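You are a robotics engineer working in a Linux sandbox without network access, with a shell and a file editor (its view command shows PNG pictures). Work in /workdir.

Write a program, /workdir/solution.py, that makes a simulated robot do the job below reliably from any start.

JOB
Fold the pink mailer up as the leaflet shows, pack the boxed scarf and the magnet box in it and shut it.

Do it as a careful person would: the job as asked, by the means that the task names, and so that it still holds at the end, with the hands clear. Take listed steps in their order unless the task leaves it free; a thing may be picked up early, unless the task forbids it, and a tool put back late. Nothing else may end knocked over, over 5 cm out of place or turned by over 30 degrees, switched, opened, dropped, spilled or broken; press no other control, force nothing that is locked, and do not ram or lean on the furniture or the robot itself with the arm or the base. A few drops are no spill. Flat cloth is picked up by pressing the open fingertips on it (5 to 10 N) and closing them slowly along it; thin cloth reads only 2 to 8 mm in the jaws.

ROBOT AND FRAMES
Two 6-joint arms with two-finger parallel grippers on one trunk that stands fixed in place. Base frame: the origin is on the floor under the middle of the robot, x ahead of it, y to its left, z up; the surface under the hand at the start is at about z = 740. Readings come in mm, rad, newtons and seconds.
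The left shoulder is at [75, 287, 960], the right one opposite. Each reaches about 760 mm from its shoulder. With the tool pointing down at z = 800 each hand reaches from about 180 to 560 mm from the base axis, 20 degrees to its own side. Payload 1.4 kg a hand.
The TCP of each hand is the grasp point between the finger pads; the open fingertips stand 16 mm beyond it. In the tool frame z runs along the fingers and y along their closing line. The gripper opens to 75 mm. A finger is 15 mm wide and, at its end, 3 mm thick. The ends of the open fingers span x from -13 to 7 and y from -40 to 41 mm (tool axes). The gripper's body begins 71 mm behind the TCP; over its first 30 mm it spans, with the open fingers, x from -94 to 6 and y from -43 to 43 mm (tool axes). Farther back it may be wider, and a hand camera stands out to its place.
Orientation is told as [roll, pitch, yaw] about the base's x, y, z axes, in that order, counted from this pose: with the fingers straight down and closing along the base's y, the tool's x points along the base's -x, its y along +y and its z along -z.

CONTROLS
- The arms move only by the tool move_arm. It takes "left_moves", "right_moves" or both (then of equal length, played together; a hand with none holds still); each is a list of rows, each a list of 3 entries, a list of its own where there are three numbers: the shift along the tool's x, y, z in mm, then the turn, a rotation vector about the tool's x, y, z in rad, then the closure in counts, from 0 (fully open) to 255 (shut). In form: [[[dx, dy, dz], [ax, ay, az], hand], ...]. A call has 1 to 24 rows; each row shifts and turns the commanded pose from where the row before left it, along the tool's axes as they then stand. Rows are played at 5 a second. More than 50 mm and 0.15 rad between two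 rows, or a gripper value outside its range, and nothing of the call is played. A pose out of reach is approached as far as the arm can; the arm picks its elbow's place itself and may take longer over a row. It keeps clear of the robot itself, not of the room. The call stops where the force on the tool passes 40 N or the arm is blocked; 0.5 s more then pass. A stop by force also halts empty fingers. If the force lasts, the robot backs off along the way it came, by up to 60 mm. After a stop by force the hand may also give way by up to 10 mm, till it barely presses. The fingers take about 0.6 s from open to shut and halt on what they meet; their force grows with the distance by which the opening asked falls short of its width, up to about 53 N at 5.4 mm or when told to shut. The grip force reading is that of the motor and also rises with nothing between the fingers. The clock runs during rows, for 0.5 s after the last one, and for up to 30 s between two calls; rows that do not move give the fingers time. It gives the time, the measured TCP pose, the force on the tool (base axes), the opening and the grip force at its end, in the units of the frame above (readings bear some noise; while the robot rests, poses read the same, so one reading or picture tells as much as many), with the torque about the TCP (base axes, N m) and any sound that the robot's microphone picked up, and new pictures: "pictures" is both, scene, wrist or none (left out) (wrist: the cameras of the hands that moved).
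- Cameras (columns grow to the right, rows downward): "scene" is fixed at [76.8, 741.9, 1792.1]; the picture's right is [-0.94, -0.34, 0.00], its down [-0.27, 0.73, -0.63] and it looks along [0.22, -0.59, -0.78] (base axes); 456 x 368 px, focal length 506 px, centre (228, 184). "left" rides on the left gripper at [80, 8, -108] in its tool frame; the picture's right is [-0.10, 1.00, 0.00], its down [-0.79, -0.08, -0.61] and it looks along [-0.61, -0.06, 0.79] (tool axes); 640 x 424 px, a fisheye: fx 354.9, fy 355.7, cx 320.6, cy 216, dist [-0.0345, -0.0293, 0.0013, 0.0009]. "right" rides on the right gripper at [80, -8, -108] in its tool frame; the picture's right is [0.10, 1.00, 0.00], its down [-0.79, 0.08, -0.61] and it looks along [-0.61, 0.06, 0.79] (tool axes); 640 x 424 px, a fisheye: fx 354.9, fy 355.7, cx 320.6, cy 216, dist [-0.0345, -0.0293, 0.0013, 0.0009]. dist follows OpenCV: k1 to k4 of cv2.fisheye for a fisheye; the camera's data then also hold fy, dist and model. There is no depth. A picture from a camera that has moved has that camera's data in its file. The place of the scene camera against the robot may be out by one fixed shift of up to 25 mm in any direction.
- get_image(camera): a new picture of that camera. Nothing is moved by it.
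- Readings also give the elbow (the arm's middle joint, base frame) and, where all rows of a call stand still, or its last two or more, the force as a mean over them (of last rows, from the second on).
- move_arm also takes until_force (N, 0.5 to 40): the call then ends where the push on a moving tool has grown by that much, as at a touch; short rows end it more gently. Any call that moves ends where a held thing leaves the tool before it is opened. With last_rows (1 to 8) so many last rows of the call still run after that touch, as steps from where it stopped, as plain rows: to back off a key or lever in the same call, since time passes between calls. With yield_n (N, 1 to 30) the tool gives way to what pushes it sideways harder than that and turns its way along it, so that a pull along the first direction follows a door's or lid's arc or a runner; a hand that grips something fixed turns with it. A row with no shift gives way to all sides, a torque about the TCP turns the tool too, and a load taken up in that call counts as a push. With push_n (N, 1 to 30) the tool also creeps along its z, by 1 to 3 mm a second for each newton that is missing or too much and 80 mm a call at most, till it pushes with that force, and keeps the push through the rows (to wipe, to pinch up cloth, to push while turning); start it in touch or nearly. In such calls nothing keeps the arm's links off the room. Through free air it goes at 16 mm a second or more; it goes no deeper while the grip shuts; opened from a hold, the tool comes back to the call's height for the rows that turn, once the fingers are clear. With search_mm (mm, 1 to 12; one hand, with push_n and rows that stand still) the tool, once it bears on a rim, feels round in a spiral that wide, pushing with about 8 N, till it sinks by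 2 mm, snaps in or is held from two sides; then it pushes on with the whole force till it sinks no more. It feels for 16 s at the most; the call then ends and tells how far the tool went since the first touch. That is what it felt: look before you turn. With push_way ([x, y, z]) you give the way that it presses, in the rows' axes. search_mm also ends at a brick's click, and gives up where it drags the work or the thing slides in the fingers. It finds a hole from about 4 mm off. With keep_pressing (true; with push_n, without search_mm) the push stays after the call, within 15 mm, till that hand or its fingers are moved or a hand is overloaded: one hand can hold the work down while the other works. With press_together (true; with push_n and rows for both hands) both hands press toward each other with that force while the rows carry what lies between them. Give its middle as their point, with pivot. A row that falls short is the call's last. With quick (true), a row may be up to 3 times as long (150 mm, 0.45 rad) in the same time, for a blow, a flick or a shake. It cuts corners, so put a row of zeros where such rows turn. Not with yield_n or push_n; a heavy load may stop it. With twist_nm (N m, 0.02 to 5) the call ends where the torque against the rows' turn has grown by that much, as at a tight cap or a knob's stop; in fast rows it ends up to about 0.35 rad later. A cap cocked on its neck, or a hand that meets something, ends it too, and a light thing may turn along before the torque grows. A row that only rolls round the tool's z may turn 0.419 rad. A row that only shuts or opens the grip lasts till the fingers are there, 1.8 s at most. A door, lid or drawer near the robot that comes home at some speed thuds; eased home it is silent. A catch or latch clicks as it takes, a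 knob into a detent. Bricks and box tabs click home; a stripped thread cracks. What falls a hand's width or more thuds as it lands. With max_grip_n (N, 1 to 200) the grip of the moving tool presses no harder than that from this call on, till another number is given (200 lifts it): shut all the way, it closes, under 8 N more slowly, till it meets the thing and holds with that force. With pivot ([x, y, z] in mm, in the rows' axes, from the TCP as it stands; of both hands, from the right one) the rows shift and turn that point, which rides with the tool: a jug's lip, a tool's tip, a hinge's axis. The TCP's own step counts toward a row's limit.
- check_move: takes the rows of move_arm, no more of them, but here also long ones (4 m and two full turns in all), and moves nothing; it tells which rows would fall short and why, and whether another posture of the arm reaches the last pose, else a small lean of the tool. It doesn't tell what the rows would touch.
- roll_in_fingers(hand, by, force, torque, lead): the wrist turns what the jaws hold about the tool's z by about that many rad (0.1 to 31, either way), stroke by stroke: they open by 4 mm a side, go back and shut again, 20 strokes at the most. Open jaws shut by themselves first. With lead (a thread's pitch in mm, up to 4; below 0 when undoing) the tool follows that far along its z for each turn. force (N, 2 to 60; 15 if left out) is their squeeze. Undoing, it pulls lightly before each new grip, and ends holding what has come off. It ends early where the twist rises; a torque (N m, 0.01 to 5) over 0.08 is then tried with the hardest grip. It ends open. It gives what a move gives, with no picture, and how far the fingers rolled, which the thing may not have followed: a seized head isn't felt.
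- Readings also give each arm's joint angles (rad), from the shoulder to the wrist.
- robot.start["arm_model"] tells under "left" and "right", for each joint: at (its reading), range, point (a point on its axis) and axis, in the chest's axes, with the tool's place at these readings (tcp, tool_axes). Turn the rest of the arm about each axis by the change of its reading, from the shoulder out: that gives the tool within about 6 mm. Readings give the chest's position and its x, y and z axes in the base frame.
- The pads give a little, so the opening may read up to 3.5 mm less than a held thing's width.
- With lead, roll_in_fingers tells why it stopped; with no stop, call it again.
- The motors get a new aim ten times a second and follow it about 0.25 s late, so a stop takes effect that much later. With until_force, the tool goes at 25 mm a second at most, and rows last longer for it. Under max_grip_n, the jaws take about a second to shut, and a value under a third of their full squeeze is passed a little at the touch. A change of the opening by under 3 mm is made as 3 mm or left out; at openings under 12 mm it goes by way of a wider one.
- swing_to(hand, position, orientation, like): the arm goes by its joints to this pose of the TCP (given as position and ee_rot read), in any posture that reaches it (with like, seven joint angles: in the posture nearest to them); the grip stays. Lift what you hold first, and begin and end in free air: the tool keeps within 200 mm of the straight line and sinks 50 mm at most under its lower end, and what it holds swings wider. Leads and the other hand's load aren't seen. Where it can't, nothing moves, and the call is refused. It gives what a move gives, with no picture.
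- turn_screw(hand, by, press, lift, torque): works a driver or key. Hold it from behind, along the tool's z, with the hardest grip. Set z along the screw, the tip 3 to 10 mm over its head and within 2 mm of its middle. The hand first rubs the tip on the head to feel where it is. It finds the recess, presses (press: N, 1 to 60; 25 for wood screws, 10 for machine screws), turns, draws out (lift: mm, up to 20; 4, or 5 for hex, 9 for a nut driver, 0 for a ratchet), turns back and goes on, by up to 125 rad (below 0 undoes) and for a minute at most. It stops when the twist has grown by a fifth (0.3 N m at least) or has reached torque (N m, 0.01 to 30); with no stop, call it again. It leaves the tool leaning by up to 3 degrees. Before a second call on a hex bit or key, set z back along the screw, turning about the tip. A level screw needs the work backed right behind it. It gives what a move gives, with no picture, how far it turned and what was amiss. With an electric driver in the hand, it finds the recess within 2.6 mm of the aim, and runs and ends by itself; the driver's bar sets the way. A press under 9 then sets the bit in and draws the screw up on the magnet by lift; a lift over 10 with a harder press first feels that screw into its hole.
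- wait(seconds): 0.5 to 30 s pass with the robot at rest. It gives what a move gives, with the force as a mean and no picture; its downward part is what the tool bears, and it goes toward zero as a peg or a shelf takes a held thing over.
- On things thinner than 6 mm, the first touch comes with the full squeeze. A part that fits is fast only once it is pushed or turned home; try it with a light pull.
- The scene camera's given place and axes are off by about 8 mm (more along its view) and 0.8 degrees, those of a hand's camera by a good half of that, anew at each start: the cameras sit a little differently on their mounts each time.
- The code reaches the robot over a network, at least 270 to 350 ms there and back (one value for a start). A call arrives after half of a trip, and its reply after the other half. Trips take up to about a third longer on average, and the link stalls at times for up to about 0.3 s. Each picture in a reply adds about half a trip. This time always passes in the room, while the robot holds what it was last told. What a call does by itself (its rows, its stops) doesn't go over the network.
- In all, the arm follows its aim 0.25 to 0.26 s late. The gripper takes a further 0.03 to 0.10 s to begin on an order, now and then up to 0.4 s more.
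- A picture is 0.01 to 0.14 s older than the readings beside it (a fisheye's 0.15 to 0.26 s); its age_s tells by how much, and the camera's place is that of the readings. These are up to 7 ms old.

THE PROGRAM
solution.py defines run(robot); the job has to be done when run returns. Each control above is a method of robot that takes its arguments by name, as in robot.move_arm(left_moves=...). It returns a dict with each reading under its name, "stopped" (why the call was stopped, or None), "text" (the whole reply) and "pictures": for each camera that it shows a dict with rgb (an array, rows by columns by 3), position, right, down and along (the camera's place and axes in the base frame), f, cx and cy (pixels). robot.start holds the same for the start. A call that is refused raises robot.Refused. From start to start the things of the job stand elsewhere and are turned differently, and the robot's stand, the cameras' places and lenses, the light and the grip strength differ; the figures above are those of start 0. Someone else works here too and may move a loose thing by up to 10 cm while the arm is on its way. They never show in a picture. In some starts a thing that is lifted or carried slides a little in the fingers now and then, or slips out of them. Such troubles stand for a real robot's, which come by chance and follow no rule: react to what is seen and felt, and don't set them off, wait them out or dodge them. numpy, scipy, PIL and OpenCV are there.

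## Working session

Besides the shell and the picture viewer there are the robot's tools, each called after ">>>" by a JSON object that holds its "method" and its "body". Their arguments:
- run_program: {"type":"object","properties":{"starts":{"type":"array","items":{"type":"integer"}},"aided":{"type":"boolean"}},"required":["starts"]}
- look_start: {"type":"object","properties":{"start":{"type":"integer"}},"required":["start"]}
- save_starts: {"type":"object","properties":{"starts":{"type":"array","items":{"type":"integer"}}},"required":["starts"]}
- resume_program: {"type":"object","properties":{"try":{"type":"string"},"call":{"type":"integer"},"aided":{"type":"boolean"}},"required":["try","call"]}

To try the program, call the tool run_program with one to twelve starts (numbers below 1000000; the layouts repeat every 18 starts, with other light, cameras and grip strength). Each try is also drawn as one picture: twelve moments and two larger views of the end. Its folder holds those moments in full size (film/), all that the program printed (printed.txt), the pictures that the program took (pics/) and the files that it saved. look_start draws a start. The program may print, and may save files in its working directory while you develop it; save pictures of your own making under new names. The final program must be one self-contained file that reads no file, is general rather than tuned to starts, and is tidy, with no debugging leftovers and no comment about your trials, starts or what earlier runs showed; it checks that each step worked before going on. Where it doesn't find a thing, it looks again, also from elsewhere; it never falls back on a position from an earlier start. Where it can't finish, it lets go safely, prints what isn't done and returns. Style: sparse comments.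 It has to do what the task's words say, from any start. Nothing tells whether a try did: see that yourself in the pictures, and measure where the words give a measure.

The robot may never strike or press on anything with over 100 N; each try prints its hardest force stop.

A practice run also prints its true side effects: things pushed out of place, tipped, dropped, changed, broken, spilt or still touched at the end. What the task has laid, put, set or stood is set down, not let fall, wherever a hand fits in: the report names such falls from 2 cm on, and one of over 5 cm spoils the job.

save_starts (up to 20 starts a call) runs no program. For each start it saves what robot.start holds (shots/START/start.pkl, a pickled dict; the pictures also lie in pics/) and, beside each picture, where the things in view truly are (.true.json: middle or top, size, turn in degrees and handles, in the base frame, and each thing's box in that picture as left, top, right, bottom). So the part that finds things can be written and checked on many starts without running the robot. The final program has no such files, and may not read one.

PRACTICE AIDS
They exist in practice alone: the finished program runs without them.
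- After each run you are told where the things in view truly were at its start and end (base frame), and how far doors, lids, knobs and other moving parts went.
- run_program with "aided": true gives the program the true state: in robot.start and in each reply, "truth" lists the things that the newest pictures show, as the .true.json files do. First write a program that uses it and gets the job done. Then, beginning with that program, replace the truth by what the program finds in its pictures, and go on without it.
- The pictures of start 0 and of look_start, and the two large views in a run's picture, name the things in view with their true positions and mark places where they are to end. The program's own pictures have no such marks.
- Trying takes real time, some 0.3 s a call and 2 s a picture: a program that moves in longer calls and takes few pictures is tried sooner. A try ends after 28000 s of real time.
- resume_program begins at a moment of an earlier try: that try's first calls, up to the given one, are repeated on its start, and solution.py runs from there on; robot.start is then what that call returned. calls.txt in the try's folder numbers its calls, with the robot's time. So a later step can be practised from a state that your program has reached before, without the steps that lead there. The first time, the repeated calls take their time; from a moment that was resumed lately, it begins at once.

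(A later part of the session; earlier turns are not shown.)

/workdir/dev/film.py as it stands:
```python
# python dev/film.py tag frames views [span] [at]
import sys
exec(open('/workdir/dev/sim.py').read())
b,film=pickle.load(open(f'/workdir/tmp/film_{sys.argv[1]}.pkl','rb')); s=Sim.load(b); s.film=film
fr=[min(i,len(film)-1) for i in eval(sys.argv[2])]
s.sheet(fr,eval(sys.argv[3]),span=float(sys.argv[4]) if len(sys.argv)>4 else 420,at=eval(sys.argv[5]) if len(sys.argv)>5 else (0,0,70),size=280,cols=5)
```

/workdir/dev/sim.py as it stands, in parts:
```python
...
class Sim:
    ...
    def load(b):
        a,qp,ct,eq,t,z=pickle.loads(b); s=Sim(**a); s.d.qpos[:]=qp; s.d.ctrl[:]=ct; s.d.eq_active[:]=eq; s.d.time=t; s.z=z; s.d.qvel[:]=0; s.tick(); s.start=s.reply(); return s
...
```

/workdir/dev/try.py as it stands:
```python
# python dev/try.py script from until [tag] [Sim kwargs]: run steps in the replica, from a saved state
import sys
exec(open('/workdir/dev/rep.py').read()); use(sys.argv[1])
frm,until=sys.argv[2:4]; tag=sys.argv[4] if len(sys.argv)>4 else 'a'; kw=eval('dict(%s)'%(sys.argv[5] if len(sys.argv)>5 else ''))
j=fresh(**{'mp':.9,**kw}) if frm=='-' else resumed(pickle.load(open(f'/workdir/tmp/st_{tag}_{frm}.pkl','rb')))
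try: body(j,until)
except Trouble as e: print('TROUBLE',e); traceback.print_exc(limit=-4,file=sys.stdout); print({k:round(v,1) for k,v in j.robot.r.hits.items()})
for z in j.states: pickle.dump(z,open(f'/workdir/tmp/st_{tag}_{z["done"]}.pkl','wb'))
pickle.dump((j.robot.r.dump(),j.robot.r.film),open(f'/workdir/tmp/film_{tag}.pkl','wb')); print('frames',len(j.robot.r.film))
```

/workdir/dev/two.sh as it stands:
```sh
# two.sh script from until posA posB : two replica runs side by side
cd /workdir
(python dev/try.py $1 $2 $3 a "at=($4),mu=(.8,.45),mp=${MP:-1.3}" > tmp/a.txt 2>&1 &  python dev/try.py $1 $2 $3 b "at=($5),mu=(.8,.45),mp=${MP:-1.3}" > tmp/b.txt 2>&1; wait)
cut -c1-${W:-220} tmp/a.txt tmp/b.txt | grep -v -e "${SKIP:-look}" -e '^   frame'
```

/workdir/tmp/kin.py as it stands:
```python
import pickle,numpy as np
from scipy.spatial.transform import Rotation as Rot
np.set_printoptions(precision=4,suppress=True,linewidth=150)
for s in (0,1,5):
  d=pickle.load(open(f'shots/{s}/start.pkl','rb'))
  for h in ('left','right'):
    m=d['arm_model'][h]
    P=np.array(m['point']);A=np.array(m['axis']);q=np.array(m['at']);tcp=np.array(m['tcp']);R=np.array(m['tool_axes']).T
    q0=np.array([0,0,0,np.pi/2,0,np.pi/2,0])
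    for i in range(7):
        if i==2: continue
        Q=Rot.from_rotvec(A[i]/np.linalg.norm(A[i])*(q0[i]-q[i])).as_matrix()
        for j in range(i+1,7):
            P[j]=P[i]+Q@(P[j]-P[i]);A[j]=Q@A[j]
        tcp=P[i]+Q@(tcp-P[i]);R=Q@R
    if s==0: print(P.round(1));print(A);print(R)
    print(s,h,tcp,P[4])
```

```bash
cd /workdir && cat dev/kin.py dev/cam.py dev/eye.py; ls runs | tail -8; ls runs/017_start7 | head -30
```

```text
import math
import numpy as np
import cv2
from scipy.optimize import least_squares
from scipy.spatial.transform import Rotation as Rot

R0 = np.diag([-1.0, 1.0, -1.0])
SIDE = {'left': 1, 'right': -1}
LIMITS = np.array([[-2.583, 3.019], [-1.536, 2.059], [0.035, 3.054],
                   [-1.536, 1.536], [0.035, 3.107], [-2.059, 2.059]])
FORE, FORE_UP = math.hypot(245, 60), math.atan2(60, 245)


def vec(*a):
    return np.array(a, float)


def unit(v):
    return np.asarray(v, float) / np.linalg.norm(v)


def rm(v):
    return cv2.Rodrigues(np.asarray(v, float))[0]


def rv(R):
    return Rot.from_matrix(R).as_rotvec()


def rx(deg):
    return rm([math.radians(deg), 0, 0])


def ry(deg):
    return rm([0, math.radians(deg), 0])


def rz(deg):
    return rm([0, 0, math.radians(deg)])


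def frame(R=np.eye(3), p=(0, 0, 0)):
    T = np.eye(4)
    T[:3, :3], T[:3, 3] = R, p
    return T


def inv(T):
    return frame(T[:3, :3].T, -T[:3, :3].T @ T[:3, 3])


def apply(T, pts):
    return np.asarray(pts, float) @ T[:3, :3].T + T[:3, 3]


def links(hand, q):
    """Shoulder, elbow, wrist and wrist-centre points and the tool's pose at these joint angles."""
    s = SIDE[hand]
    R = rm([0, 0, -s * q[0]])
    shoulder = vec(60, 300 * s, 960) + R @ [20, 0, 0]
    R = R @ rm([0, q[1], 0])
    elbow = shoulder + R @ [0, 0, 264]
    R = R @ rm([0, q[2] - math.pi / 2, 0])
    wrist = elbow + R @ [245, 0, 60]
    R = R @ rm([0, q[3], 0])
    centre = wrist + R @ [74, 0, 0]
    R = R @ rm([0, 0, s * (q[4] - math.pi / 2)]) @ rm([-s * q[5], 0, 0]) @ ry(90)
    return shoulder, elbow, wrist, centre, frame(R, centre + R @ [44, 0, 166.3])


def joints(hand, T):
    """Joint angles for a tool pose and their least distance from a limit (below 0: out of reach)."""
    s = SIDE[hand]
    R = T[:3, :3]
    w = T[:3, 3] - R @ [44, 0, 166.3] - [60, 300 * s, 960]
    az = math.atan2(w[1], w[0])
    L = rm([0, 0, -az]) @ R
    z = L[:, 2]
    pitch = math.atan2(-z[2], z[0])
    yaw = math.asin(np.clip(z[1], -1, 1))
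    x = (rm([0, pitch, 0]) @ rm([0, 0, yaw])).T @ L[:, 0]
    roll = math.atan2(x[1], -x[2])
    r = math.hypot(w[0], w[1]) - 20 - 74 * math.cos(pitch)
    h = w[2] + 74 * math.sin(pitch)
    d = math.hypot(r, h)
    c = (d * d - 264 ** 2 - FORE ** 2) / (2 * 264 * FORE)
    bend = math.acos(np.clip(c, -1, 1))
    q1 = math.atan2(r, h) - math.atan2(FORE * math.sin(bend), 264 + FORE * math.cos(bend))
    q2 = bend + FORE_UP
    q = vec(-s * az, q1, q2, pitch - q1 - q2 + math.pi / 2, math.pi / 2 + s * yaw, -s * roll)
    slack = min((q - LIMITS[:, 0]).min(), (LIMITS[:, 1] - q).min(), (508 - d) / 100)
    return q, slack


class View:
    """A picture with its lens and its place as the robot reads it."""

    def __init__(self, pic):
        self.rgb = np.asarray(pic['rgb'])
        self.f = vec(pic['f'], pic.get('fy', pic['f']))
        self.c = vec(pic['cx'], pic['cy'])
        self.dist = pic.get('dist') if pic.get('model') == 'fisheye' else None
        u, _, vt = np.linalg.svd(np.c_[pic['right'], pic['down'], pic['along']])
        self.pose = frame(u @ vt, pic['position'])

    def bend(self, t):
        k, u = self.dist, t * t
        return t * (1 + u * (k[0] + u * (k[1] + u * (k[2] + u * k[3]))))

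    def project(self, p):
        if self.dist is None:
            return p[..., :2] / np.maximum(p[..., 2:], 1) * self.f + self.c
        r = np.hypot(p[..., 0], p[..., 1]) + 1e-9
        t = np.minimum(np.arctan2(r, p[..., 2]), 1.45)
        return p[..., :2] * (self.bend(t) / r)[..., None] * self.f + self.c

    def rays(self, px):
        m = (np.asarray(px, float) - self.c) / self.f
        if self.dist is None:
            d = np.concatenate([m, np.ones_like(m[..., :1])], -1)
            return d / np.linalg.norm(d, axis=-1, keepdims=True)
        r = np.hypot(m[..., 0], m[..., 1]) + 1e-9
        grid = np.linspace(0, 1.45, 600)
        t = np.interp(r, self.bend(grid), grid)
        return np.concatenate([m * (np.sin(t) / r)[..., None], np.cos(t)[..., None]], -1)


NAMES = list(PANELS)
SLOTS = [vec((17.6 * a, 79.3 * b, 1), (38.9 * a, 79.3 * b, 1), (38.9 * a, 83.5 * b, 1), (17.6 * a, 83.5 * b, 1))
         for a in (1, -1) for b in (1, -1)]


def rim_samples(pitch=4.5):
    """Rows of panel, x, y, outward normal, and the panel across a crease (-1 at a cut edge, -2 at a slot)."""
    rows = []
    loops = [(name, vec(*PANELS[name][3]), 1) for name in NAMES] + [('floor', slot, -1) for slot in SLOTS]
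    for name, loop, sense in loops:
        ends = np.roll(loop, -1, 0)
        turn = sense * np.sign((loop[:, 0] * ends[:, 1] - loop[:, 1] * ends[:, 0]).sum())
        near = [n for n in NAMES if name == PANELS[n][0] or n == PANELS[name][0]]
        for a, b in zip(loop, ends):
            d = b[:2] - a[:2]
            out, count = unit([d[1], -d[0]]) * turn, max(1, round(np.linalg.norm(d) / pitch))
            for k in range(count):
                p = a[:2] + d * (k + .5) / count
                across = [NAMES.index(n) for n in near if not a[2] and
                          cv2.pointPolygonTest(np.float32(PANELS[n][3])[:, :2].copy(), tuple(p + out), False) > 0]
                rows.append([NAMES.index(name), *p, *out, across[0] if across else -1 if sense > 0 else -2])
    return np.array(rows)


def half_planes():
    out = np.tile(vec(0, 0, -1), (len(NAMES), 12, 1))
    for k, name in enumerate(NAMES):
        hull = cv2.convexHull(np.float32(PANELS[name][3])[:, :2].copy())[:, 0].astype(float)
        for i, (a, b) in enumerate(zip(hull, np.roll(hull, -1, 0))):
            n = unit([b[1] - a[1], a[0] - b[0]])
            out[k, i] = *n, -n @ a
    return out


def lineage(name):
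    return [] if name == 'floor' else [name] + lineage(PANELS[name][0])


RIM, BOUNDS = rim_samples(), half_planes()
OWNER, ACROSS = RIM[:, 0].astype(int), RIM[:, 5].astype(int)
MOVES = np.array([[c in lineage(n) for c in CREASES] for n in NAMES])


def crossings(eye, points, F):
    """For each panel, how far beyond each point (mm) the sight line meets it; nan where it misses."""
    e = np.einsum('kji,kj->ki', F[:, :3, :3], eye - F[:, :3, 3]) - [0, 0, CARD / 2]
    far = np.linalg.norm(points - eye, axis=1)
    d = ((points - eye) / far[:, None]) @ F[:, :3, :3]
    t = -e[:, None, 2] / (d[..., 2] + 1e-9)
    at = e[:, None, :2] + d[..., :2] * t[..., None]
    inside = (at @ BOUNDS[:, :, :2].transpose(0, 2, 1) + BOUNDS[:, None, :, 2]).max(-1) < 0
    return np.where(inside & (t > 0), t - far, np.nan)


def strip(img, at, normal, steps):
    P = (at[:, None] + normal[:, None] * steps[:, None]).astype('float32')
    return cv2.remap(img, P[..., 0], P[..., 1], cv2.INTER_LINEAR)


class Sight:
    """Fits the camera's place and the crease angles to the mailer's edges in one picture."""

    def __init__(self, view):
        self.view = view
        rgb = cv2.GaussianBlur(view.rgb.astype('float32'), (0, 0), .7)
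        dark = cv2.morphologyEx((view.rgb.max(-1) < 80).astype('uint8'), cv2.MORPH_OPEN, np.ones((7, 7)))
        dark = cv2.dilate(dark, np.ones((7, 7)))
        dark[:3], dark[-3:], dark[:, :3], dark[:, -3:] = 1, 1, 1, 1
        self.layers = np.dstack([rgb[..., 0] - rgb[..., 1], rgb[..., 1], 1 - dark]).astype('float32')

    def outline(self, camera, angles):
        """The rim samples that should show as edges, their places and what lies behind them."""
        F = np.array(list(fold(dict(zip(CREASES, angles))).values()))
        eye, R = camera[:3, 3], F[OWNER, :3, :3]
        height = np.einsum('ki,ki->k', F[:, :3, 2], eye - F[:, :3, 3]) - CARD / 2
        local = np.c_[RIM[:, 1:3], CARD * (height[OWNER] > 0)]
        P = np.einsum('nij,nj->ni', R, local) + F[OWNER, :3, 3]
        out = np.einsum('nij,nj->ni', R[:, :, :2], RIM[:, 3:5])
        along = np.cross(out, R[:, :, 2])
        ray = P - eye
        far = np.linalg.norm(ray, axis=1)
        side = np.cross(along, ray)
        side *= (np.sign((side * out).sum(1)) / np.linalg.norm(side, axis=1))[:, None]
        keep = (ACROSS < 0) | (height[OWNER] * height[ACROSS] < 0)
        keep &= (abs(height[OWNER]) > .1 * far) & (ray @ camera[:3, 2] > .3 * far)
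        i = np.flatnonzero(keep)
        inner = crossings(eye, P[i] - .8 * out[i], F)
        inner[OWNER[i], np.arange(len(i))] = np.nan
        i = i[~(inner < 1).any(0)]
        beyond = crossings(eye, P[i] + 2.5 * side[i], F)
        clear = ~(beyond < -3).any(0)
        bare = np.isnan(beyond).all(0) | (ACROSS[i] == -2)
        faced = (ACROSS[i] == -1) & ((ray[i] * out[i]).sum(1) < -.35 * far[i])
        i, bare, faced = i[clear], bare[clear], faced[clear]
        return i, local[i], along[i], side[i], bare | faced

    def place(self, camera, angles, i, local):
        F = np.array(list(fold(dict(zip(CREASES, angles))).values()))
        P = np.einsum('nij,nj->ni', F[OWNER[i], :3, :3], local) + F[OWNER[i], :3, 3]
        return F, P, self.view.project(apply(inv(camera), P))

    def match(self, camera, angles, reach):
        i, local, along, side, pink = self.outline(camera, angles)
        _, P, at = self.place(camera, angles, i, local)
        t, s = (self.view.project(apply(inv(camera), P + d)) - at for d in (along, side))
        n = np.c_[-t[:, 1], t[:, 0]] / (np.linalg.norm(t, axis=1)[:, None] + 1e-9)
        n *= np.sign((n * s).sum(1))[:, None]
        steps = np.arange(-reach - 1, reach + 1.01, .5)
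        g = strip(self.layers, at, n, steps)
        drop = g[:, :-4] - g[:, 4:]
        edge = np.where(pink[:, None], drop[..., 0] / 14, np.hypot(drop[..., 0], drop[..., 1]) / 9)
        edge *= (g[:, 2:-2, 2] > .9) & (g[:, :-4, 0] > 12)
        k = np.clip((np.sqrt(np.maximum(edge, 0)) * (1 - .4 * (steps[2:-2] / reach) ** 2)).argmax(1), 1, edge.shape[1] - 2)
        lo, mid, hi = (edge[np.arange(len(i)), k + d] for d in (-1, 0, 1))
        off = steps[2:-2][k] + .5 * np.clip((hi - lo) / (2 * (2 * mid - hi - lo) + 1e-6), -.5, .5)
        shown = g[:, len(steps) // 2, 2] > .9
        return i, local, n, at + n * off[:, None], off, (mid > 1) * np.where(pink, 1, .5), shown * np.where(pink, 1, .5)

    def fit(self, camera, angles, loose, spread, reaches):
        """loose: how far the fingertip may be out (mm); spread: the same for each angle (degrees)."""
        first, guess = camera, angles
        sigma = np.r_[[loose * .004] * 3, [loose] * 3, spread]
        for reach in reaches:
            i, local, n, found, _, weight, _ = self.match(camera, angles, reach)
            for _ in range(3):
                F, P, at = self.place(camera, angles, i, local)
                r = ((at - found) * n).sum(1)
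                grad = np.stack([((self.view.project(apply(inv(camera), P + d)) - at) * n).sum(1)
                                 for d in np.eye(3) * .1], 1) * 10
                axes = np.array([F[k + 1, :3, :3] @ [*PANELS[c][2], 0] for k, c in enumerate(CREASES)])
                hinges = np.array([apply(F[k + 1], [*PANELS[c][1], CARD / 2]) for k, c in enumerate(CREASES)])
                bend = np.cross(P, grad) @ axes.T - grad @ np.cross(axes, hinges).T
                J = np.c_[-np.cross(P - camera[:3, 3], grad), -grad, np.radians(bend) * MOVES[OWNER[i]]]
                w = weight / (1 + (r / (reach / 5)) ** 2) / (reach / 2) ** 2
                error = np.r_[rv(camera[:3, :3] @ first[:3, :3].T), camera[:3, 3] - first[:3, 3], angles - guess]
                H = J.T @ (J * w[:, None]) + np.diag(sigma ** -2)
                x = np.linalg.solve(H, -J.T @ (r * w) - error / sigma ** 2)
                camera, angles = frame(rm(x[:3]) @ camera[:3, :3], camera[:3, 3] + x[3:6]), angles + x[6:]
        i, _, _, _, off, weight, shown = self.match(camera, angles, 3)
        hits = weight * (abs(off) < 1.3)
        return dict(camera=camera, angles=angles, doubt=np.sqrt(np.diag(np.linalg.inv(H)))[6:],
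                    hits=np.bincount(OWNER[i], hits, len(NAMES)), shown=np.bincount(OWNER[i], shown, len(NAMES)))


def nominal_lens(s):
    along = unit([-.6088, -.0596 * s, .7911])
    right = unit([-.0975 * s, .9952, 0])
    right = unit(right - along * (right @ along))
    return frame(np.c_[right, np.cross(along, right), along], [80, 7.8 * s + 1, -107.5])


def finger_outline(opening):
    corners = vec((9.1, 21.6, -58), (9.1, 21.4, -52), (9.1, 6, -15.2), (9.1, 1.44, 10.75), (9.1, -.9, 10.75),
                  (-2.9, -.9, 10.75), (-32.8, .15, -25))
    rows = []
    for s in (1, -1):
        V = (corners + [0, opening / 2, 0]) * [1, s, 1]
        for a, b, n in zip(V, V[1:], (3, 14, 10, 1, 4, 14) if opening > 30 else (3, 14, 10, 1)):
            rows += [np.r_[a + (b - a) * (k + 1) / (n + 1), unit(b - a) * s] for k in range(n)]
    return np.array(rows)


def find_lens(s, shots):
    """The camera's place on the gripper, from the fingers' outline in (picture, opening) pairs."""
    base = nominal_lens(s)

    def lens(x):
        return frame(rm(x[:3] * .002) @ base[:3, :3], base[:3, 3] + x[3:])

    def shown(view, rows, x):
        at = view.project(apply(inv(lens(x)), rows[:, :3]))
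        t = view.project(apply(inv(lens(x)), rows[:, :3] + rows[:, 3:])) - at
        n = np.c_[-t[:, 1], t[:, 0]] / np.linalg.norm(t, axis=1)[:, None]
        return at + n * .55, n

    def misfit(x, matches):
        return np.concatenate([((shown(view, rows, x)[0] - found) * n).sum(1) * good
                               for view, rows, found, n, good in matches] + [x * .25])

    x = np.zeros(6)
    for reach in (26, 14, 8, 5, 3):
        matches, steps = [], np.arange(-reach, reach + .01, .25)
        for view, opening in shots:
            rows = finger_outline(opening)
            at, n = shown(view, rows, x)
            g = strip(cv2.GaussianBlur(view.rgb.astype('float32'), (0, 0), .7), at, n, steps)
            rise = g[:, 6:] - g[:, :-6]
            edge = np.linalg.norm(rise, axis=-1) * (rise.sum(-1) > 0)
            matches.append((view, rows, at + n * steps[3:-3][edge.argmax(1)][:, None], n, edge.max(1) > 20))
        x = least_squares(misfit, x, loss='soft_l1', f_scale=reach / 8, args=(matches,)).x
    return lens(x)
014_start13
014_start2
015_start2
016_start2
017_start2
017_start5
017_start7
017_start8
calls.txt
film
film.png
out.txt
pics
printed.txt
shots.pkl
solution.py
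states.pkl
```

View /workdir/start0/pics/000_scene.png

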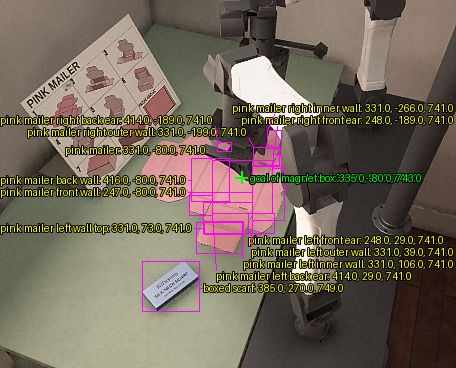

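View /workdir/runs/017_start7/film.png

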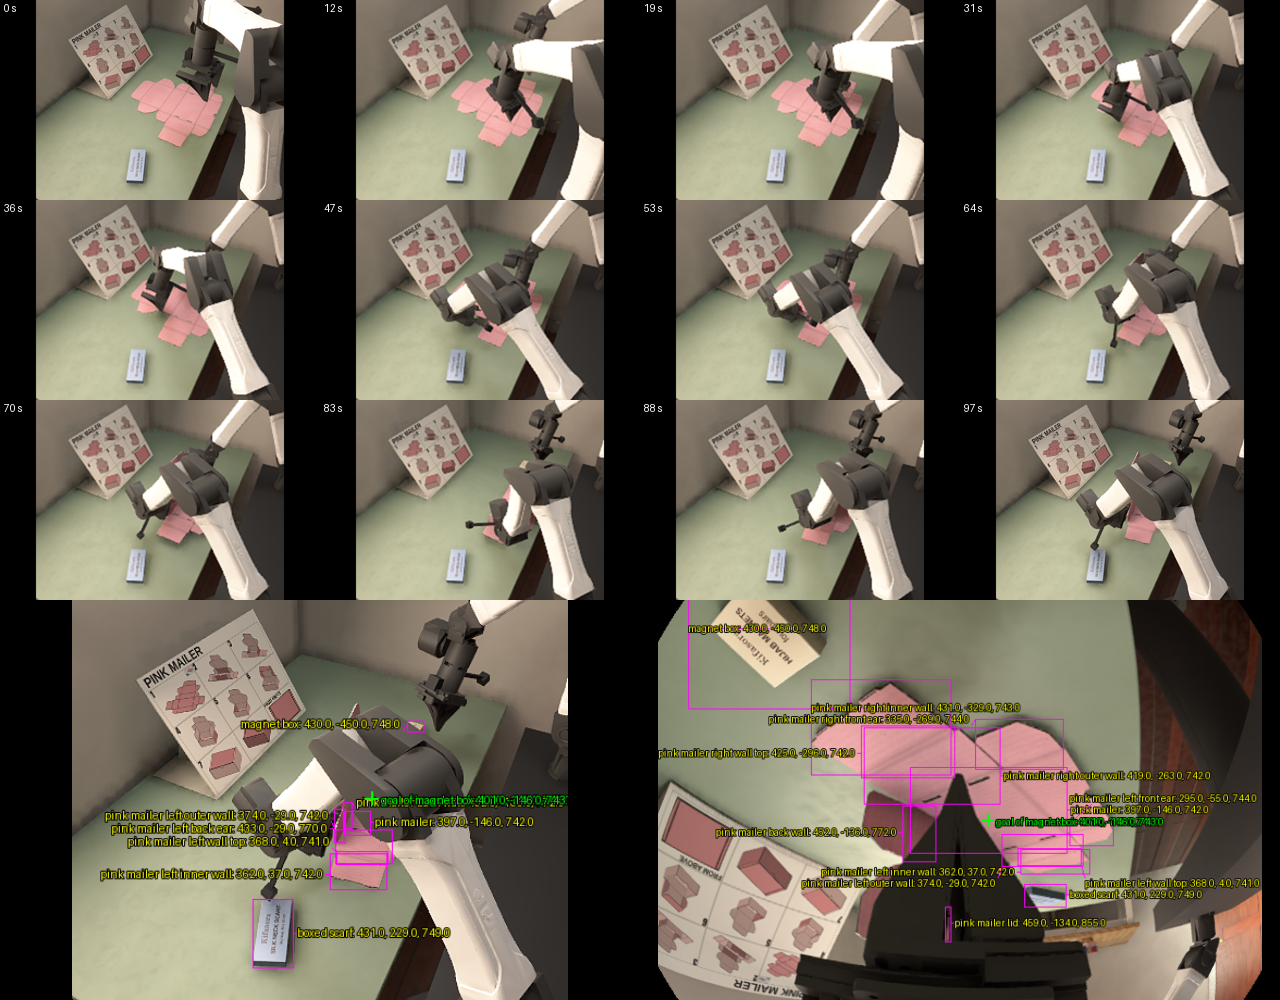

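```bash
cd /workdir && cat dev/x6.py; cut -c1-170 runs/017_start7/out.txt | tail -40; cat start0/pics/000_scene.true.json 2>/dev/null | head -c 1500; ls shots/0 shots/0/pics
```

```text
def wall_axes(end, a):
    c, s = cs(a)
    return vec(end * c, 0, s), vec(-end * s, 0, c)
def span(a, b, step):
    return np.linspace(a, b, 1 + max(1, math.ceil(abs(b - a) / step)))
def on_ear(end, a, E, K, r, deep, flip=-1, opening=0):
    u, n = wall_axes(end, a)
    d = cs(E)[0] * vec(0, 1, 0) + cs(E)[1] * n
    c, s = cs(K)
    return tool(vec(54 * end, EAR_Y, CARD / 2) + r * u + deep * d, -(c * d + s * u), flip * (c * u - s * d), TIP + [0, max(0, opening / 2 - 2), 0])
def ear_up(j, w, end):
    name = 'bear' if end > 0 else 'fear'
    for pre in (20, 26, 32):
        j.pry(w, end * 80, 134.5, 49, 18 if end > 0 else 5, pre)
        if w.angle(name) > 10: return
    raise Trouble('ear')
def take(j, w, on, force):
    T = on(0, 36)
    w.go(shifted(T, (0, 70, 40)), opening=36); w.settle(shifted(T, (0, 52, -1)), 1); j.look(w)
    w.settle(shifted(T, (0, 40, -3)), 1); w.go(shifted(T, (0, 15, -3)), shifted(T, (0, -2, -1)), step=8, still=1); j.note(w, 'in')
    w.go(*[on(0, o) for o in (29, 22, 15, 8)], opening=(29, 22, 15, 8), still=1)
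    w.set_grip(0, rows=4, max_grip_n=force); j.note(w, 'grip %.1f' % j.last[w.name + '_grip_force'])
def turn(j, w, on, *stops, **how):
    for lo, hi in zip(stops, stops[1:]):
        w.go(*[on(a) for a in span(lo, hi, 4)[1:]], still=1, **how); j.note(w, 'turn %d g%.0f' % (hi, j.last[w.name + '_grip_force']))
def let_go(j, w, T):
    w.set_grip(26, max_grip_n=200); w.go(shifted(T, -T[:3, 2] * 50 + (0, 10, 0))); j.look(w, drift=8)
def back_pinch(a, o=0):
    return on_ear(1, a, np.interp(a, [0, 60, 80, 100, 130, 165], [42, 38, 15, -15, -20, -25]), np.interp(a, [0, 20, 55], [-5, 10, 27]), np.interp(a, [0, 70], [36, 33]), np.interp(a, [0, 70], [14, 18]), -1, o)
def front_first(a, o=0):
    return on_ear(-1, a, np.interp(a, [0, 30, 70, 95], [42, 42, 25, 0]), np.interp(a, [0, 70], [0, 42]), np.interp(a, [0, 90], [38, 42]), 14, 1, o)
def front_again(a, o=0):
    return on_ear(-1, a, np.interp(a, [50, 70, 95, 130, 165], [24, 15, -10, -22, -38]), 32, 36, 14, -1)
def s_survey(j): j.survey()
def s_bear(j):
    w, h = j.left, j.right; j.park(w)
    j.hold(h, -5, 50, 5, 20, 90, force=22)
    ear_up(j, w, 1)
def s_blift(j):
    w = j.left; take(j, w, back_pinch, 25); turn(j, w, back_pinch, 0, 30, 60, 85)
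def s_bover(j):
    w, h = j.left, j.right
    w.set_grip(0, max_grip_n=200); turn(j, w, back_pinch, 85, 100)
    h.rise(15); h.go(pose((-10, 130, 25), 5, 25, 90), pose((-40, 230, 90), 10, 20, 120)); j.note(w, 'alone')
    turn(j, w, back_pinch, 100, 120, 135, 145, 155, 165, 130, 95); let_go(j, w, back_pinch(95))
def s_creep(j):
    w = j.left; turn(j, w, back_pinch, 85, 92)
    for k in range(8): j.robot.wait(seconds=30); j.note(w, 'wait', False)
    turn(j, w, back_pinch, 92, 75); let_go(j, w, back_pinch(75))
    for k in range(3): j.robot.wait(seconds=15); j.note(w, 'wait')
def s_fear(j):
    w, h = j.left, j.right; j.park(w)
    j.hold(h, 22, 45, 0, 22, 90, force=22)
    ear_up(j, w, -1)
def s_flift(j):
    w = j.left; take(j, w, front_first, 25); turn(j, w, front_first, 0, 30, 60, 80, 100, 65); let_go(j, w, front_first(65))
def s_fover(j):
    w = j.left; a = max(w.angle('front'), 50); T = front_again(a)
    w.go(pose((-90, 170, 110), 10, 35, 150), shifted(T, -T[:3, 2] * 70), opening=34); w.settle(shifted(T, -T[:3, 2] * 45), 1); j.look(w)
    w.go(T, step=10, still=1); j.note(w, 'in'); w.set_grip(0, rows=4, max_grip_n=200); j.note(w, 'grip')
    turn(j, w, front_again, a, 80, 100, 120, 135, 145, 155, 165, 130, 95); let_go(j, w, front_again(95))
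PLANS = dict(back=[s_survey, s_bear, s_blift, s_bover], front=[s_survey, s_fear, s_flift, s_fover], creep=[s_survey, s_bear, s_blift, s_creep])
def body(j, until=None):
    STEPS = PLANS[os.environ.get('PLAN') or {7: 'back', 4: 'back', 8: 'creep'}.get(j.id, 'front')]
    names = [f.__name__ for f in STEPS]
    for f in STEPS[names.index(j.done) + 1 if j.done else 0:]:
        f(j); j.mark(f.__name__)
        if f.__name__ == until: break
def run(robot): harness(robot, body)
 7 l look 349/368 tip [-28.9 114.7 104.8] moved [ 2.1  2.6 -4.8]  M [381.0, -130.0] 0 tilt 0
 8 r look 280/376 tip [-28.9 111.3 109.9] moved [1.8 0.2 0.4]  M [381.0, -130.0] 0 tilt 0
=== s_survey call 9 t 10 
 12 r look 229/244 tip [-9.8 52.  20. ] moved [-3.  -0.8 -0.6]  M [381.0, -130.0] 0 tilt 0
 17 l look 208/211 tip [ 89.2 110.1  24.9] moved [2.3 3.2 1.5]  M [381.0, -130.0] 0 tilt 0
 23 l pried tip [87.5 77.5 45.9] o 75.0 F [-9.9, 11.4, 2.5] bearL51 M [381.0, -130.0] 0 tilt 0
 25 l look 208/209 tip [ 85.8 115.6  45.1] moved [-0.6  0.3 -1.5] bearL23 M [381.0, -130.0] 0 tilt 0
=== s_bear call 26 t 40 bearL23
 30 l look 212/231 tip [ 89.9 137.3  24.5] moved [ 0.5 -0.   3.2] bearL23 M [381.0, -130.0] 0 tilt 0
 34 l in tip [87.8 84.3 20.3] o 35.9 F [-7.5, 3.8, 2.7] bearL37 M [381.0, -130.0] 0 tilt 0
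 37 l grip 27.4 tip [89.6 94.7 10.6] o 2.5 F [3.1, -1.9, 1.4] bearL42 M [382.0, -130.0] 0 tilt 0
 39 l turn 30 g26 tip [82.6 94.9 24.2] o 2.9 F [8.2, -6.1, -6.5] bearL43 back21 M [383.0, -129.0] -1 tilt 0
 41 l turn 60 g26 tip [64.  97.6 34.9] o 2.7 F [7.8, -2.7, -3.2] bearL41 back54 M [383.0, -129.0] -1 tilt 0
 43 l turn 85 g24 tip [ 57.3 103.1  35.4] o 2.5 F [-4.6, 2.7, 2.4] outerR2 bearL10 back83 wingL-15 M [383.0, -129.0] -1 tilt 1
=== s_blift call 44 t 66 outerR2 bearL10 back83 wingL-15
   ! 46 the right forearm leant on something, up to 10 N
 47 l turn 100 g53 tip [ 56.4 100.3  43.1] o 2.5 F [2.1, 2.9, -0.1] topR2 outerR3 fearR3 bearL-8 back94 wingL-13 M [383.0, -129.0] -1 tilt 4
   ! 48 the right forearm leant on something, up to 9 N
   ! 49 the right forearm leant on something, up to 6 N
 50 l alone tip [51.7 97.1 41.9] o 2.1 F [0.9, 0.2, 3.5] outerR3 fearR2 bearL-15 back101 wingL-2 M [381.0, -136.0] 1 tilt 3
 52 l turn 120 g53 tip [33.7 98.3 33.5] o 2.1 F [3.6, -1.6, -1.4] outerR3 bearL-25 back120 wingL-2 M [380.0, -140.0] 7 tilt 1
 54 l turn 135 g52 tip [28.3 98.6 29.4] o 2.1 F [2.6, -1.1, 0.0] outerR3 bearL-25 back135 wingL-2 M [381.0, -139.0] 6 tilt 0
 56 l turn 145 g53 tip [24.6 95.6 30.7] o 2.1 F [-1.3, 1.7, 5.5] bearL-24 back142 wingL-2 M [379.0, -141.0] 4 tilt 3
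 58 l turn 155 g52 tip [21.3 89.4 35.7] o 2.3 F [-1.1, 2.8, 11.4] bearL-22 back147 wingL-2 M [377.0, -146.0] 2 tilt 8
 60 l turn 165 g53 tip [19.8 81.9 45.9] o 2.5 F [-1.6, 3.8, 15.1] fearL7 outerL8 bearL-27 back149 wingL-2 M [381.0, -156.0] 3 tilt 18
 62 l turn 130 g53 tip [ 41.9 101.8  30.8] o 2.1 F [0.7, -1.7, -2.3] bearL-26 back133 wingL-2 M [397.0, -137.0] 8 tilt 0
 64 l turn 95 g53 tip [50.5 98.3 37.9] o 2.1 F [-0.7, 0.4, -0.6] outerR2 bearL-21 back97 wingL-2 M [395.0, -146.0] 12 tilt 2
 67 l look 112/345 tip [ 67.9 158.5  51.9] moved [ 5.3  1.3 -0.8] front3 bearL-4 back86 wingL-2 M [397.0, -146.0] 11 tilt 0
=== s_bover call 68 t 97 front3 bearL-4 back86 wingL-2
shots/0:
pics
start.pkl

shots/0/pics:
000_left.json
000_left.png
000_left.true.json
000_right.json
000_right.png
000_right.true.json
000_scene.json
000_scene.png
000_scene.true.json
```

```bash
cd /workdir && ls -t tmp | head -30 && time SKIP='look\|pried\|grip' sh dev/two.sh x7 - s_fover 381,-130 481,20
```

```text
b.txt
film_b.pkl
st_b_s_side2.pkl
st_b_s_side1.pkl
st_b_s_ears2.pkl
st_b_s_ears1.pkl
st_b_s_fover.pkl
st_b_s_front.pkl
st_b_s_square.pkl
st_b_s_back.pkl
st_b_s_survey.pkl
a.txt
film_a.pkl
st_a_s_side2.pkl
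st_a_s_side1.pkl
st_a_s_ears2.pkl
st_a_s_ears1.pkl
st_a_s_fover.pkl
st_a_s_front.pkl
st_a_s_square.pkl
st_a_s_back.pkl
st_a_s_survey.pkl
dbg.py
a.png
s2.py
st_b_s_flift.pkl
st_b_s_fear.pkl
st_a_s_bover.pkl
st_a_s_blift.pkl
st_a_s_bear.pkl
=== s_survey call 4 t 4 
   hits 
 27 l turn 40 tip [ 77.8 103.8  36.1] o 3.9 F [9.7, -2.1, -2.3] back33 bearL42 M [ 385. -131.] -2 tilt 0
 28 l turn 65 tip [ 62.5 107.8  40.8] o 4.2 F [8.0, -1.6, -1.5] back58 bearL34 M [ 386. -131.] -2 tilt 0
 30 l turn 92 tip [ 61.7 108.8  48. ] o 2.9 F [-6.1, 3.9, -1.8] back92 wingL-23 fearR2 outerR2 M [ 390. -132.] -4 tilt 3
 34 l turn 125 tip [ 29.8 103.4  44.3] o 2.9 F [8.5, -1.3, 0.0] back124 bearL-17 wingL-37 fearR2 bearR-3 outerR2 M [ 372. -137.] -2 tilt 2
 35 l turn 158 tip [ 4.5 85.3 54. ] o 3.7 F [-1.0, 2.8, 19.7] front13 back140 lid11 bearL-26 wingL-49 bearR-34 M [ 377. -158.] 6 tilt 13
 36 l turn 88 tip [ 53.2 107.1  45.6] o 2.9 F [10.1, -1.7, -2.5] back86 lid9 wingL-29 bearR-16 M [ 386. -139.] 0 tilt 2
=== s_back call 40 t 64 back77 bearL-6 wingL-26 bearR-16
   hits r_finger_0:floor=37.6 l_finger_0:table=7.1 l_finger_0:bearL=57.4 l_finger_1:bearL=0.8 l_finger_2:wingL=19.0
=== s_square call 58 t 85 back77 bearL-6 wingL-26 bearR-16
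   hits r_finger_0:table=8.2 l_finger_0:table=11.6 l_finger_0:innerL=2.0 r_finger_0:innerR=0.9
 82 l turn 60 tip [-67.1  96.7  38.5] o 3.3 F [-3.0, -0.5, -7.4] front52 back81 fearL32 bearL-6 wingL-26 bearR-15 outerR3 M [ 402. -144.] 1 tilt 3
 83 l turn 96 tip [-48.3 102.9  37.1] o 3.0 F [-11.2, 5.4, -0.0] front93 back83 fearL14 bearL-6 outerL-3 wingL-26 fearR-6 bearR-15 outerR4 M [ 404. -143.] 0 tilt 4
 84 l turn 65 tip [-54.1 103.6  28.2] o 3.0 F [11.7, -5.4, -10.3] front65 back77 fearL29 bearL-6 wingL-26 bearR-16 M [ 404. -143.] -0 tilt 0
=== s_front call 88 t 130 front49 back77 fearL25 bearL-6 wingL-26 bearR-16
   hits r_finger_0:floor=29.6 l_finger_0:table=8.4 l_finger_0:fearL=28.9 l_finger_1:fearL=16.4 l_finger_2:innerL=0.4
 95 l turn 120 tip [-38.9  99.1  36.7] o 2.9 F [-10.9, 8.6, 6.4] front119 back77 fearL-18 bearL-6 wingL-26 bearR-16 M [ 405. -143.] -0 tilt 0
 96 l turn 152 tip [-27.4  97.7  31.5] o 5.2 F [-16.9, 12.2, 12.7] front141 back77 fearL-33 bearL-6 wingL-26 fearR-47 bearR-16 M [ 406. -143.] -1 tilt 0
 97 l turn 90 tip [-53.   98.4  39.7] o 2.9 F [6.0, -1.0, 0.4] front90 back77 fearL-6 bearL-6 wingL-26 fearR-21 bearR-16 M [ 406. -143.] -1 tilt 0
=== s_fover call 101 t 156 front79 back77 fearL-5 bearL-6 wingL-26 fearR-21 bearR-16
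   hits r_finger_0:floor=30.8 l_finger_0:fearL=56.7
frames 523
=== s_survey call 20 t 25 
   hits r_finger_0:table=10.6 l_finger_0:table=8.7 l_finger_0:innerL=3.9 r_finger_0:innerR=1.7
 45 r turn 40 tip [ 77.3 103.9  35.3] o 3.0 F [11.3, -0.4, -3.8] back37 bearR42 M [403.  20.] 0 tilt 0
 46 r turn 65 tip [ 61.5 108.2  37.9] o 3.0 F [10.2, 1.7, -5.6] back63 bearR34 M [403.  20.] 0 tilt 0
 48 r turn 92 tip [ 61.9 110.3  46.1] o 2.9 F [-6.3, -1.0, -2.1] back93 fearL2 outerL2 wingR-23 M [404.  21.] 1 tilt 3
 52 r turn 125 tip [ 28.1 101.6  44.7] o 2.9 F [8.8, -2.2, -0.1] back122 bearL-4 outerL3 bearR-12 wingR-33 M [376.  27.] 4 tilt 3
 53 r turn 158 tip [-0.9 86.1 47. ] o 3.2 F [-4.2, -6.5, 25.8] back140 lid10 bearL-26 bearR-29 wingR-52 M [380.  48.] -7 tilt 14
 54 r turn 88 tip [ 53.3 106.4  46.2] o 2.9 F [10.1, -2.5, -2.4] back82 lid10 bearL-10 bearR3 wingR-31 M [397.  28.] -0 tilt 6
=== s_back call 58 t 86 back77 bearL-10 bearR-4 wingR-26
   hits l_finger_0:floor=34.8 r_finger_0:table=8.0 r_finger_0:bearR=58.0 r_finger_1:bearR=1.2 r_finger_2:wingR=15.5
=== s_square call 60 t 89 back77 bearL-10 bearR-4 wingR-26
   hits 
 84 r turn 60 tip [-66.9  98.7  37.6] o 3.5 F [-7.6, 1.2, -1.4] front53 back77 bearL-10 outerL2 fearR32 bearR-4 wingR-26 M [394.  30.] -2 tilt 2
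 85 r turn 96 tip [-49.1 104.6  35.1] o 3.0 F [-10.2, -2.1, 0.1] front94 back77 bearL-10 outerL2 fearR14 bearR-4 wingR-26 M [394.  30.] -2 tilt 2
 86 r turn 65 tip [-56.3 103.8  30.9] o 3.0 F [10.6, 1.4, -6.7] front66 back77 bearL-10 fearR30 bearR-4 wingR-26 M [395.  30.] -2 tilt 0
=== s_front call 90 t 133 front50 back77 bearL-10 fearR30 bearR-4 wingR-26
   hits l_finger_0:floor=29.2 r_finger_0:front=6.8 r_finger_0:fearR=34.0 r_finger_1:fearR=0.6 r_finger_2:innerR=0.1
 98 r turn 120 tip [-38.7  99.7  36.7] o 2.9 F [-11.2, -7.9, 11.2] front120 back77 bearL-10 fearR-19 bearR-4 wingR-26 M [395.  30.] -2 tilt 0
 99 r turn 152 tip [-29.2  98.   31.2] o 5.4 F [-14.8, -9.7, 16.7] front143 back77 fearL-53 bearL-10 fearR-33 bearR-4 wingR-26 M [395.  30.] -2 tilt 0
 100 r turn 90 tip [-54.2  98.2  39.6] o 2.9 F [4.6, -1.6, 0.6] front91 back77 fearL-25 bearL-10 fearR-5 bearR-4 wingR-26 M [396.  30.] -2 tilt 0
=== s_fover call 104 t 160 front80 back77 fearL-25 bearL-10 fearR-5 bearR-4 wingR-26
   hits l_finger_0:floor=27.1 r_finger_0:fearR=56.3
frames 538
real	0m40.593s
user	1m17.484s
sys	0m0.229s
```

```bash
cd /workdir && python - <<'E'
import pickle
b,film=pickle.load(open('tmp/film_a.pkl','rb'))
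import itertools
print([(c,next(g)[0]) for c,g in itertools.groupby(enumerate(film),key=lambda t:t[1][1])])
E
```

```text
[(1, 0), (2, 8), (3, 13), (4, 33), (5, 36), (6, 44), (7, 55), (8, 58), (9, 61), (10, 65), (11, 70), (12, 83), (13, 86), (14, 93), (15, 97), (16, 100), (17, 103), (18, 111), (19, 116), (20, 120), (21, 131), (22, 139), (23, 141), (24, 152), (25, 155), (26, 161), (27, 171), (28, 181), (29, 191), (30, 213), (31, 215), (32, 219), (33, 229), (34, 243), (35, 246), (36, 249), (37, 252), (38, 255), (39, 259), (40, 266), (41, 270), (42, 273), (43, 276), (44, 279), (45, 283), (46, 292), (47, 303), (48, 306), (49, 309), (50, 317), (51, 328), (52, 331), (53, 334), (54, 338), (55, 343), (56, 356), (57, 359), (58, 365), (59, 369), (60, 372), (61, 375), (62, 383), (63, 388), (64, 392), (65, 408), (66, 418), (67, 427), (68, 429), (69, 432), (70, 456), (71, 460), (72, 463), (73, 469), (74, 473), (75, 492), (76, 501), (77, 518), (78, 520)]
```

```bash
cd /workdir && python dev/film.py a "[130,138,151,200,212]" "[(-90,8),(0,15),(0,85)]" 420 "(30,60,90)"
```

```text
(no output)
```

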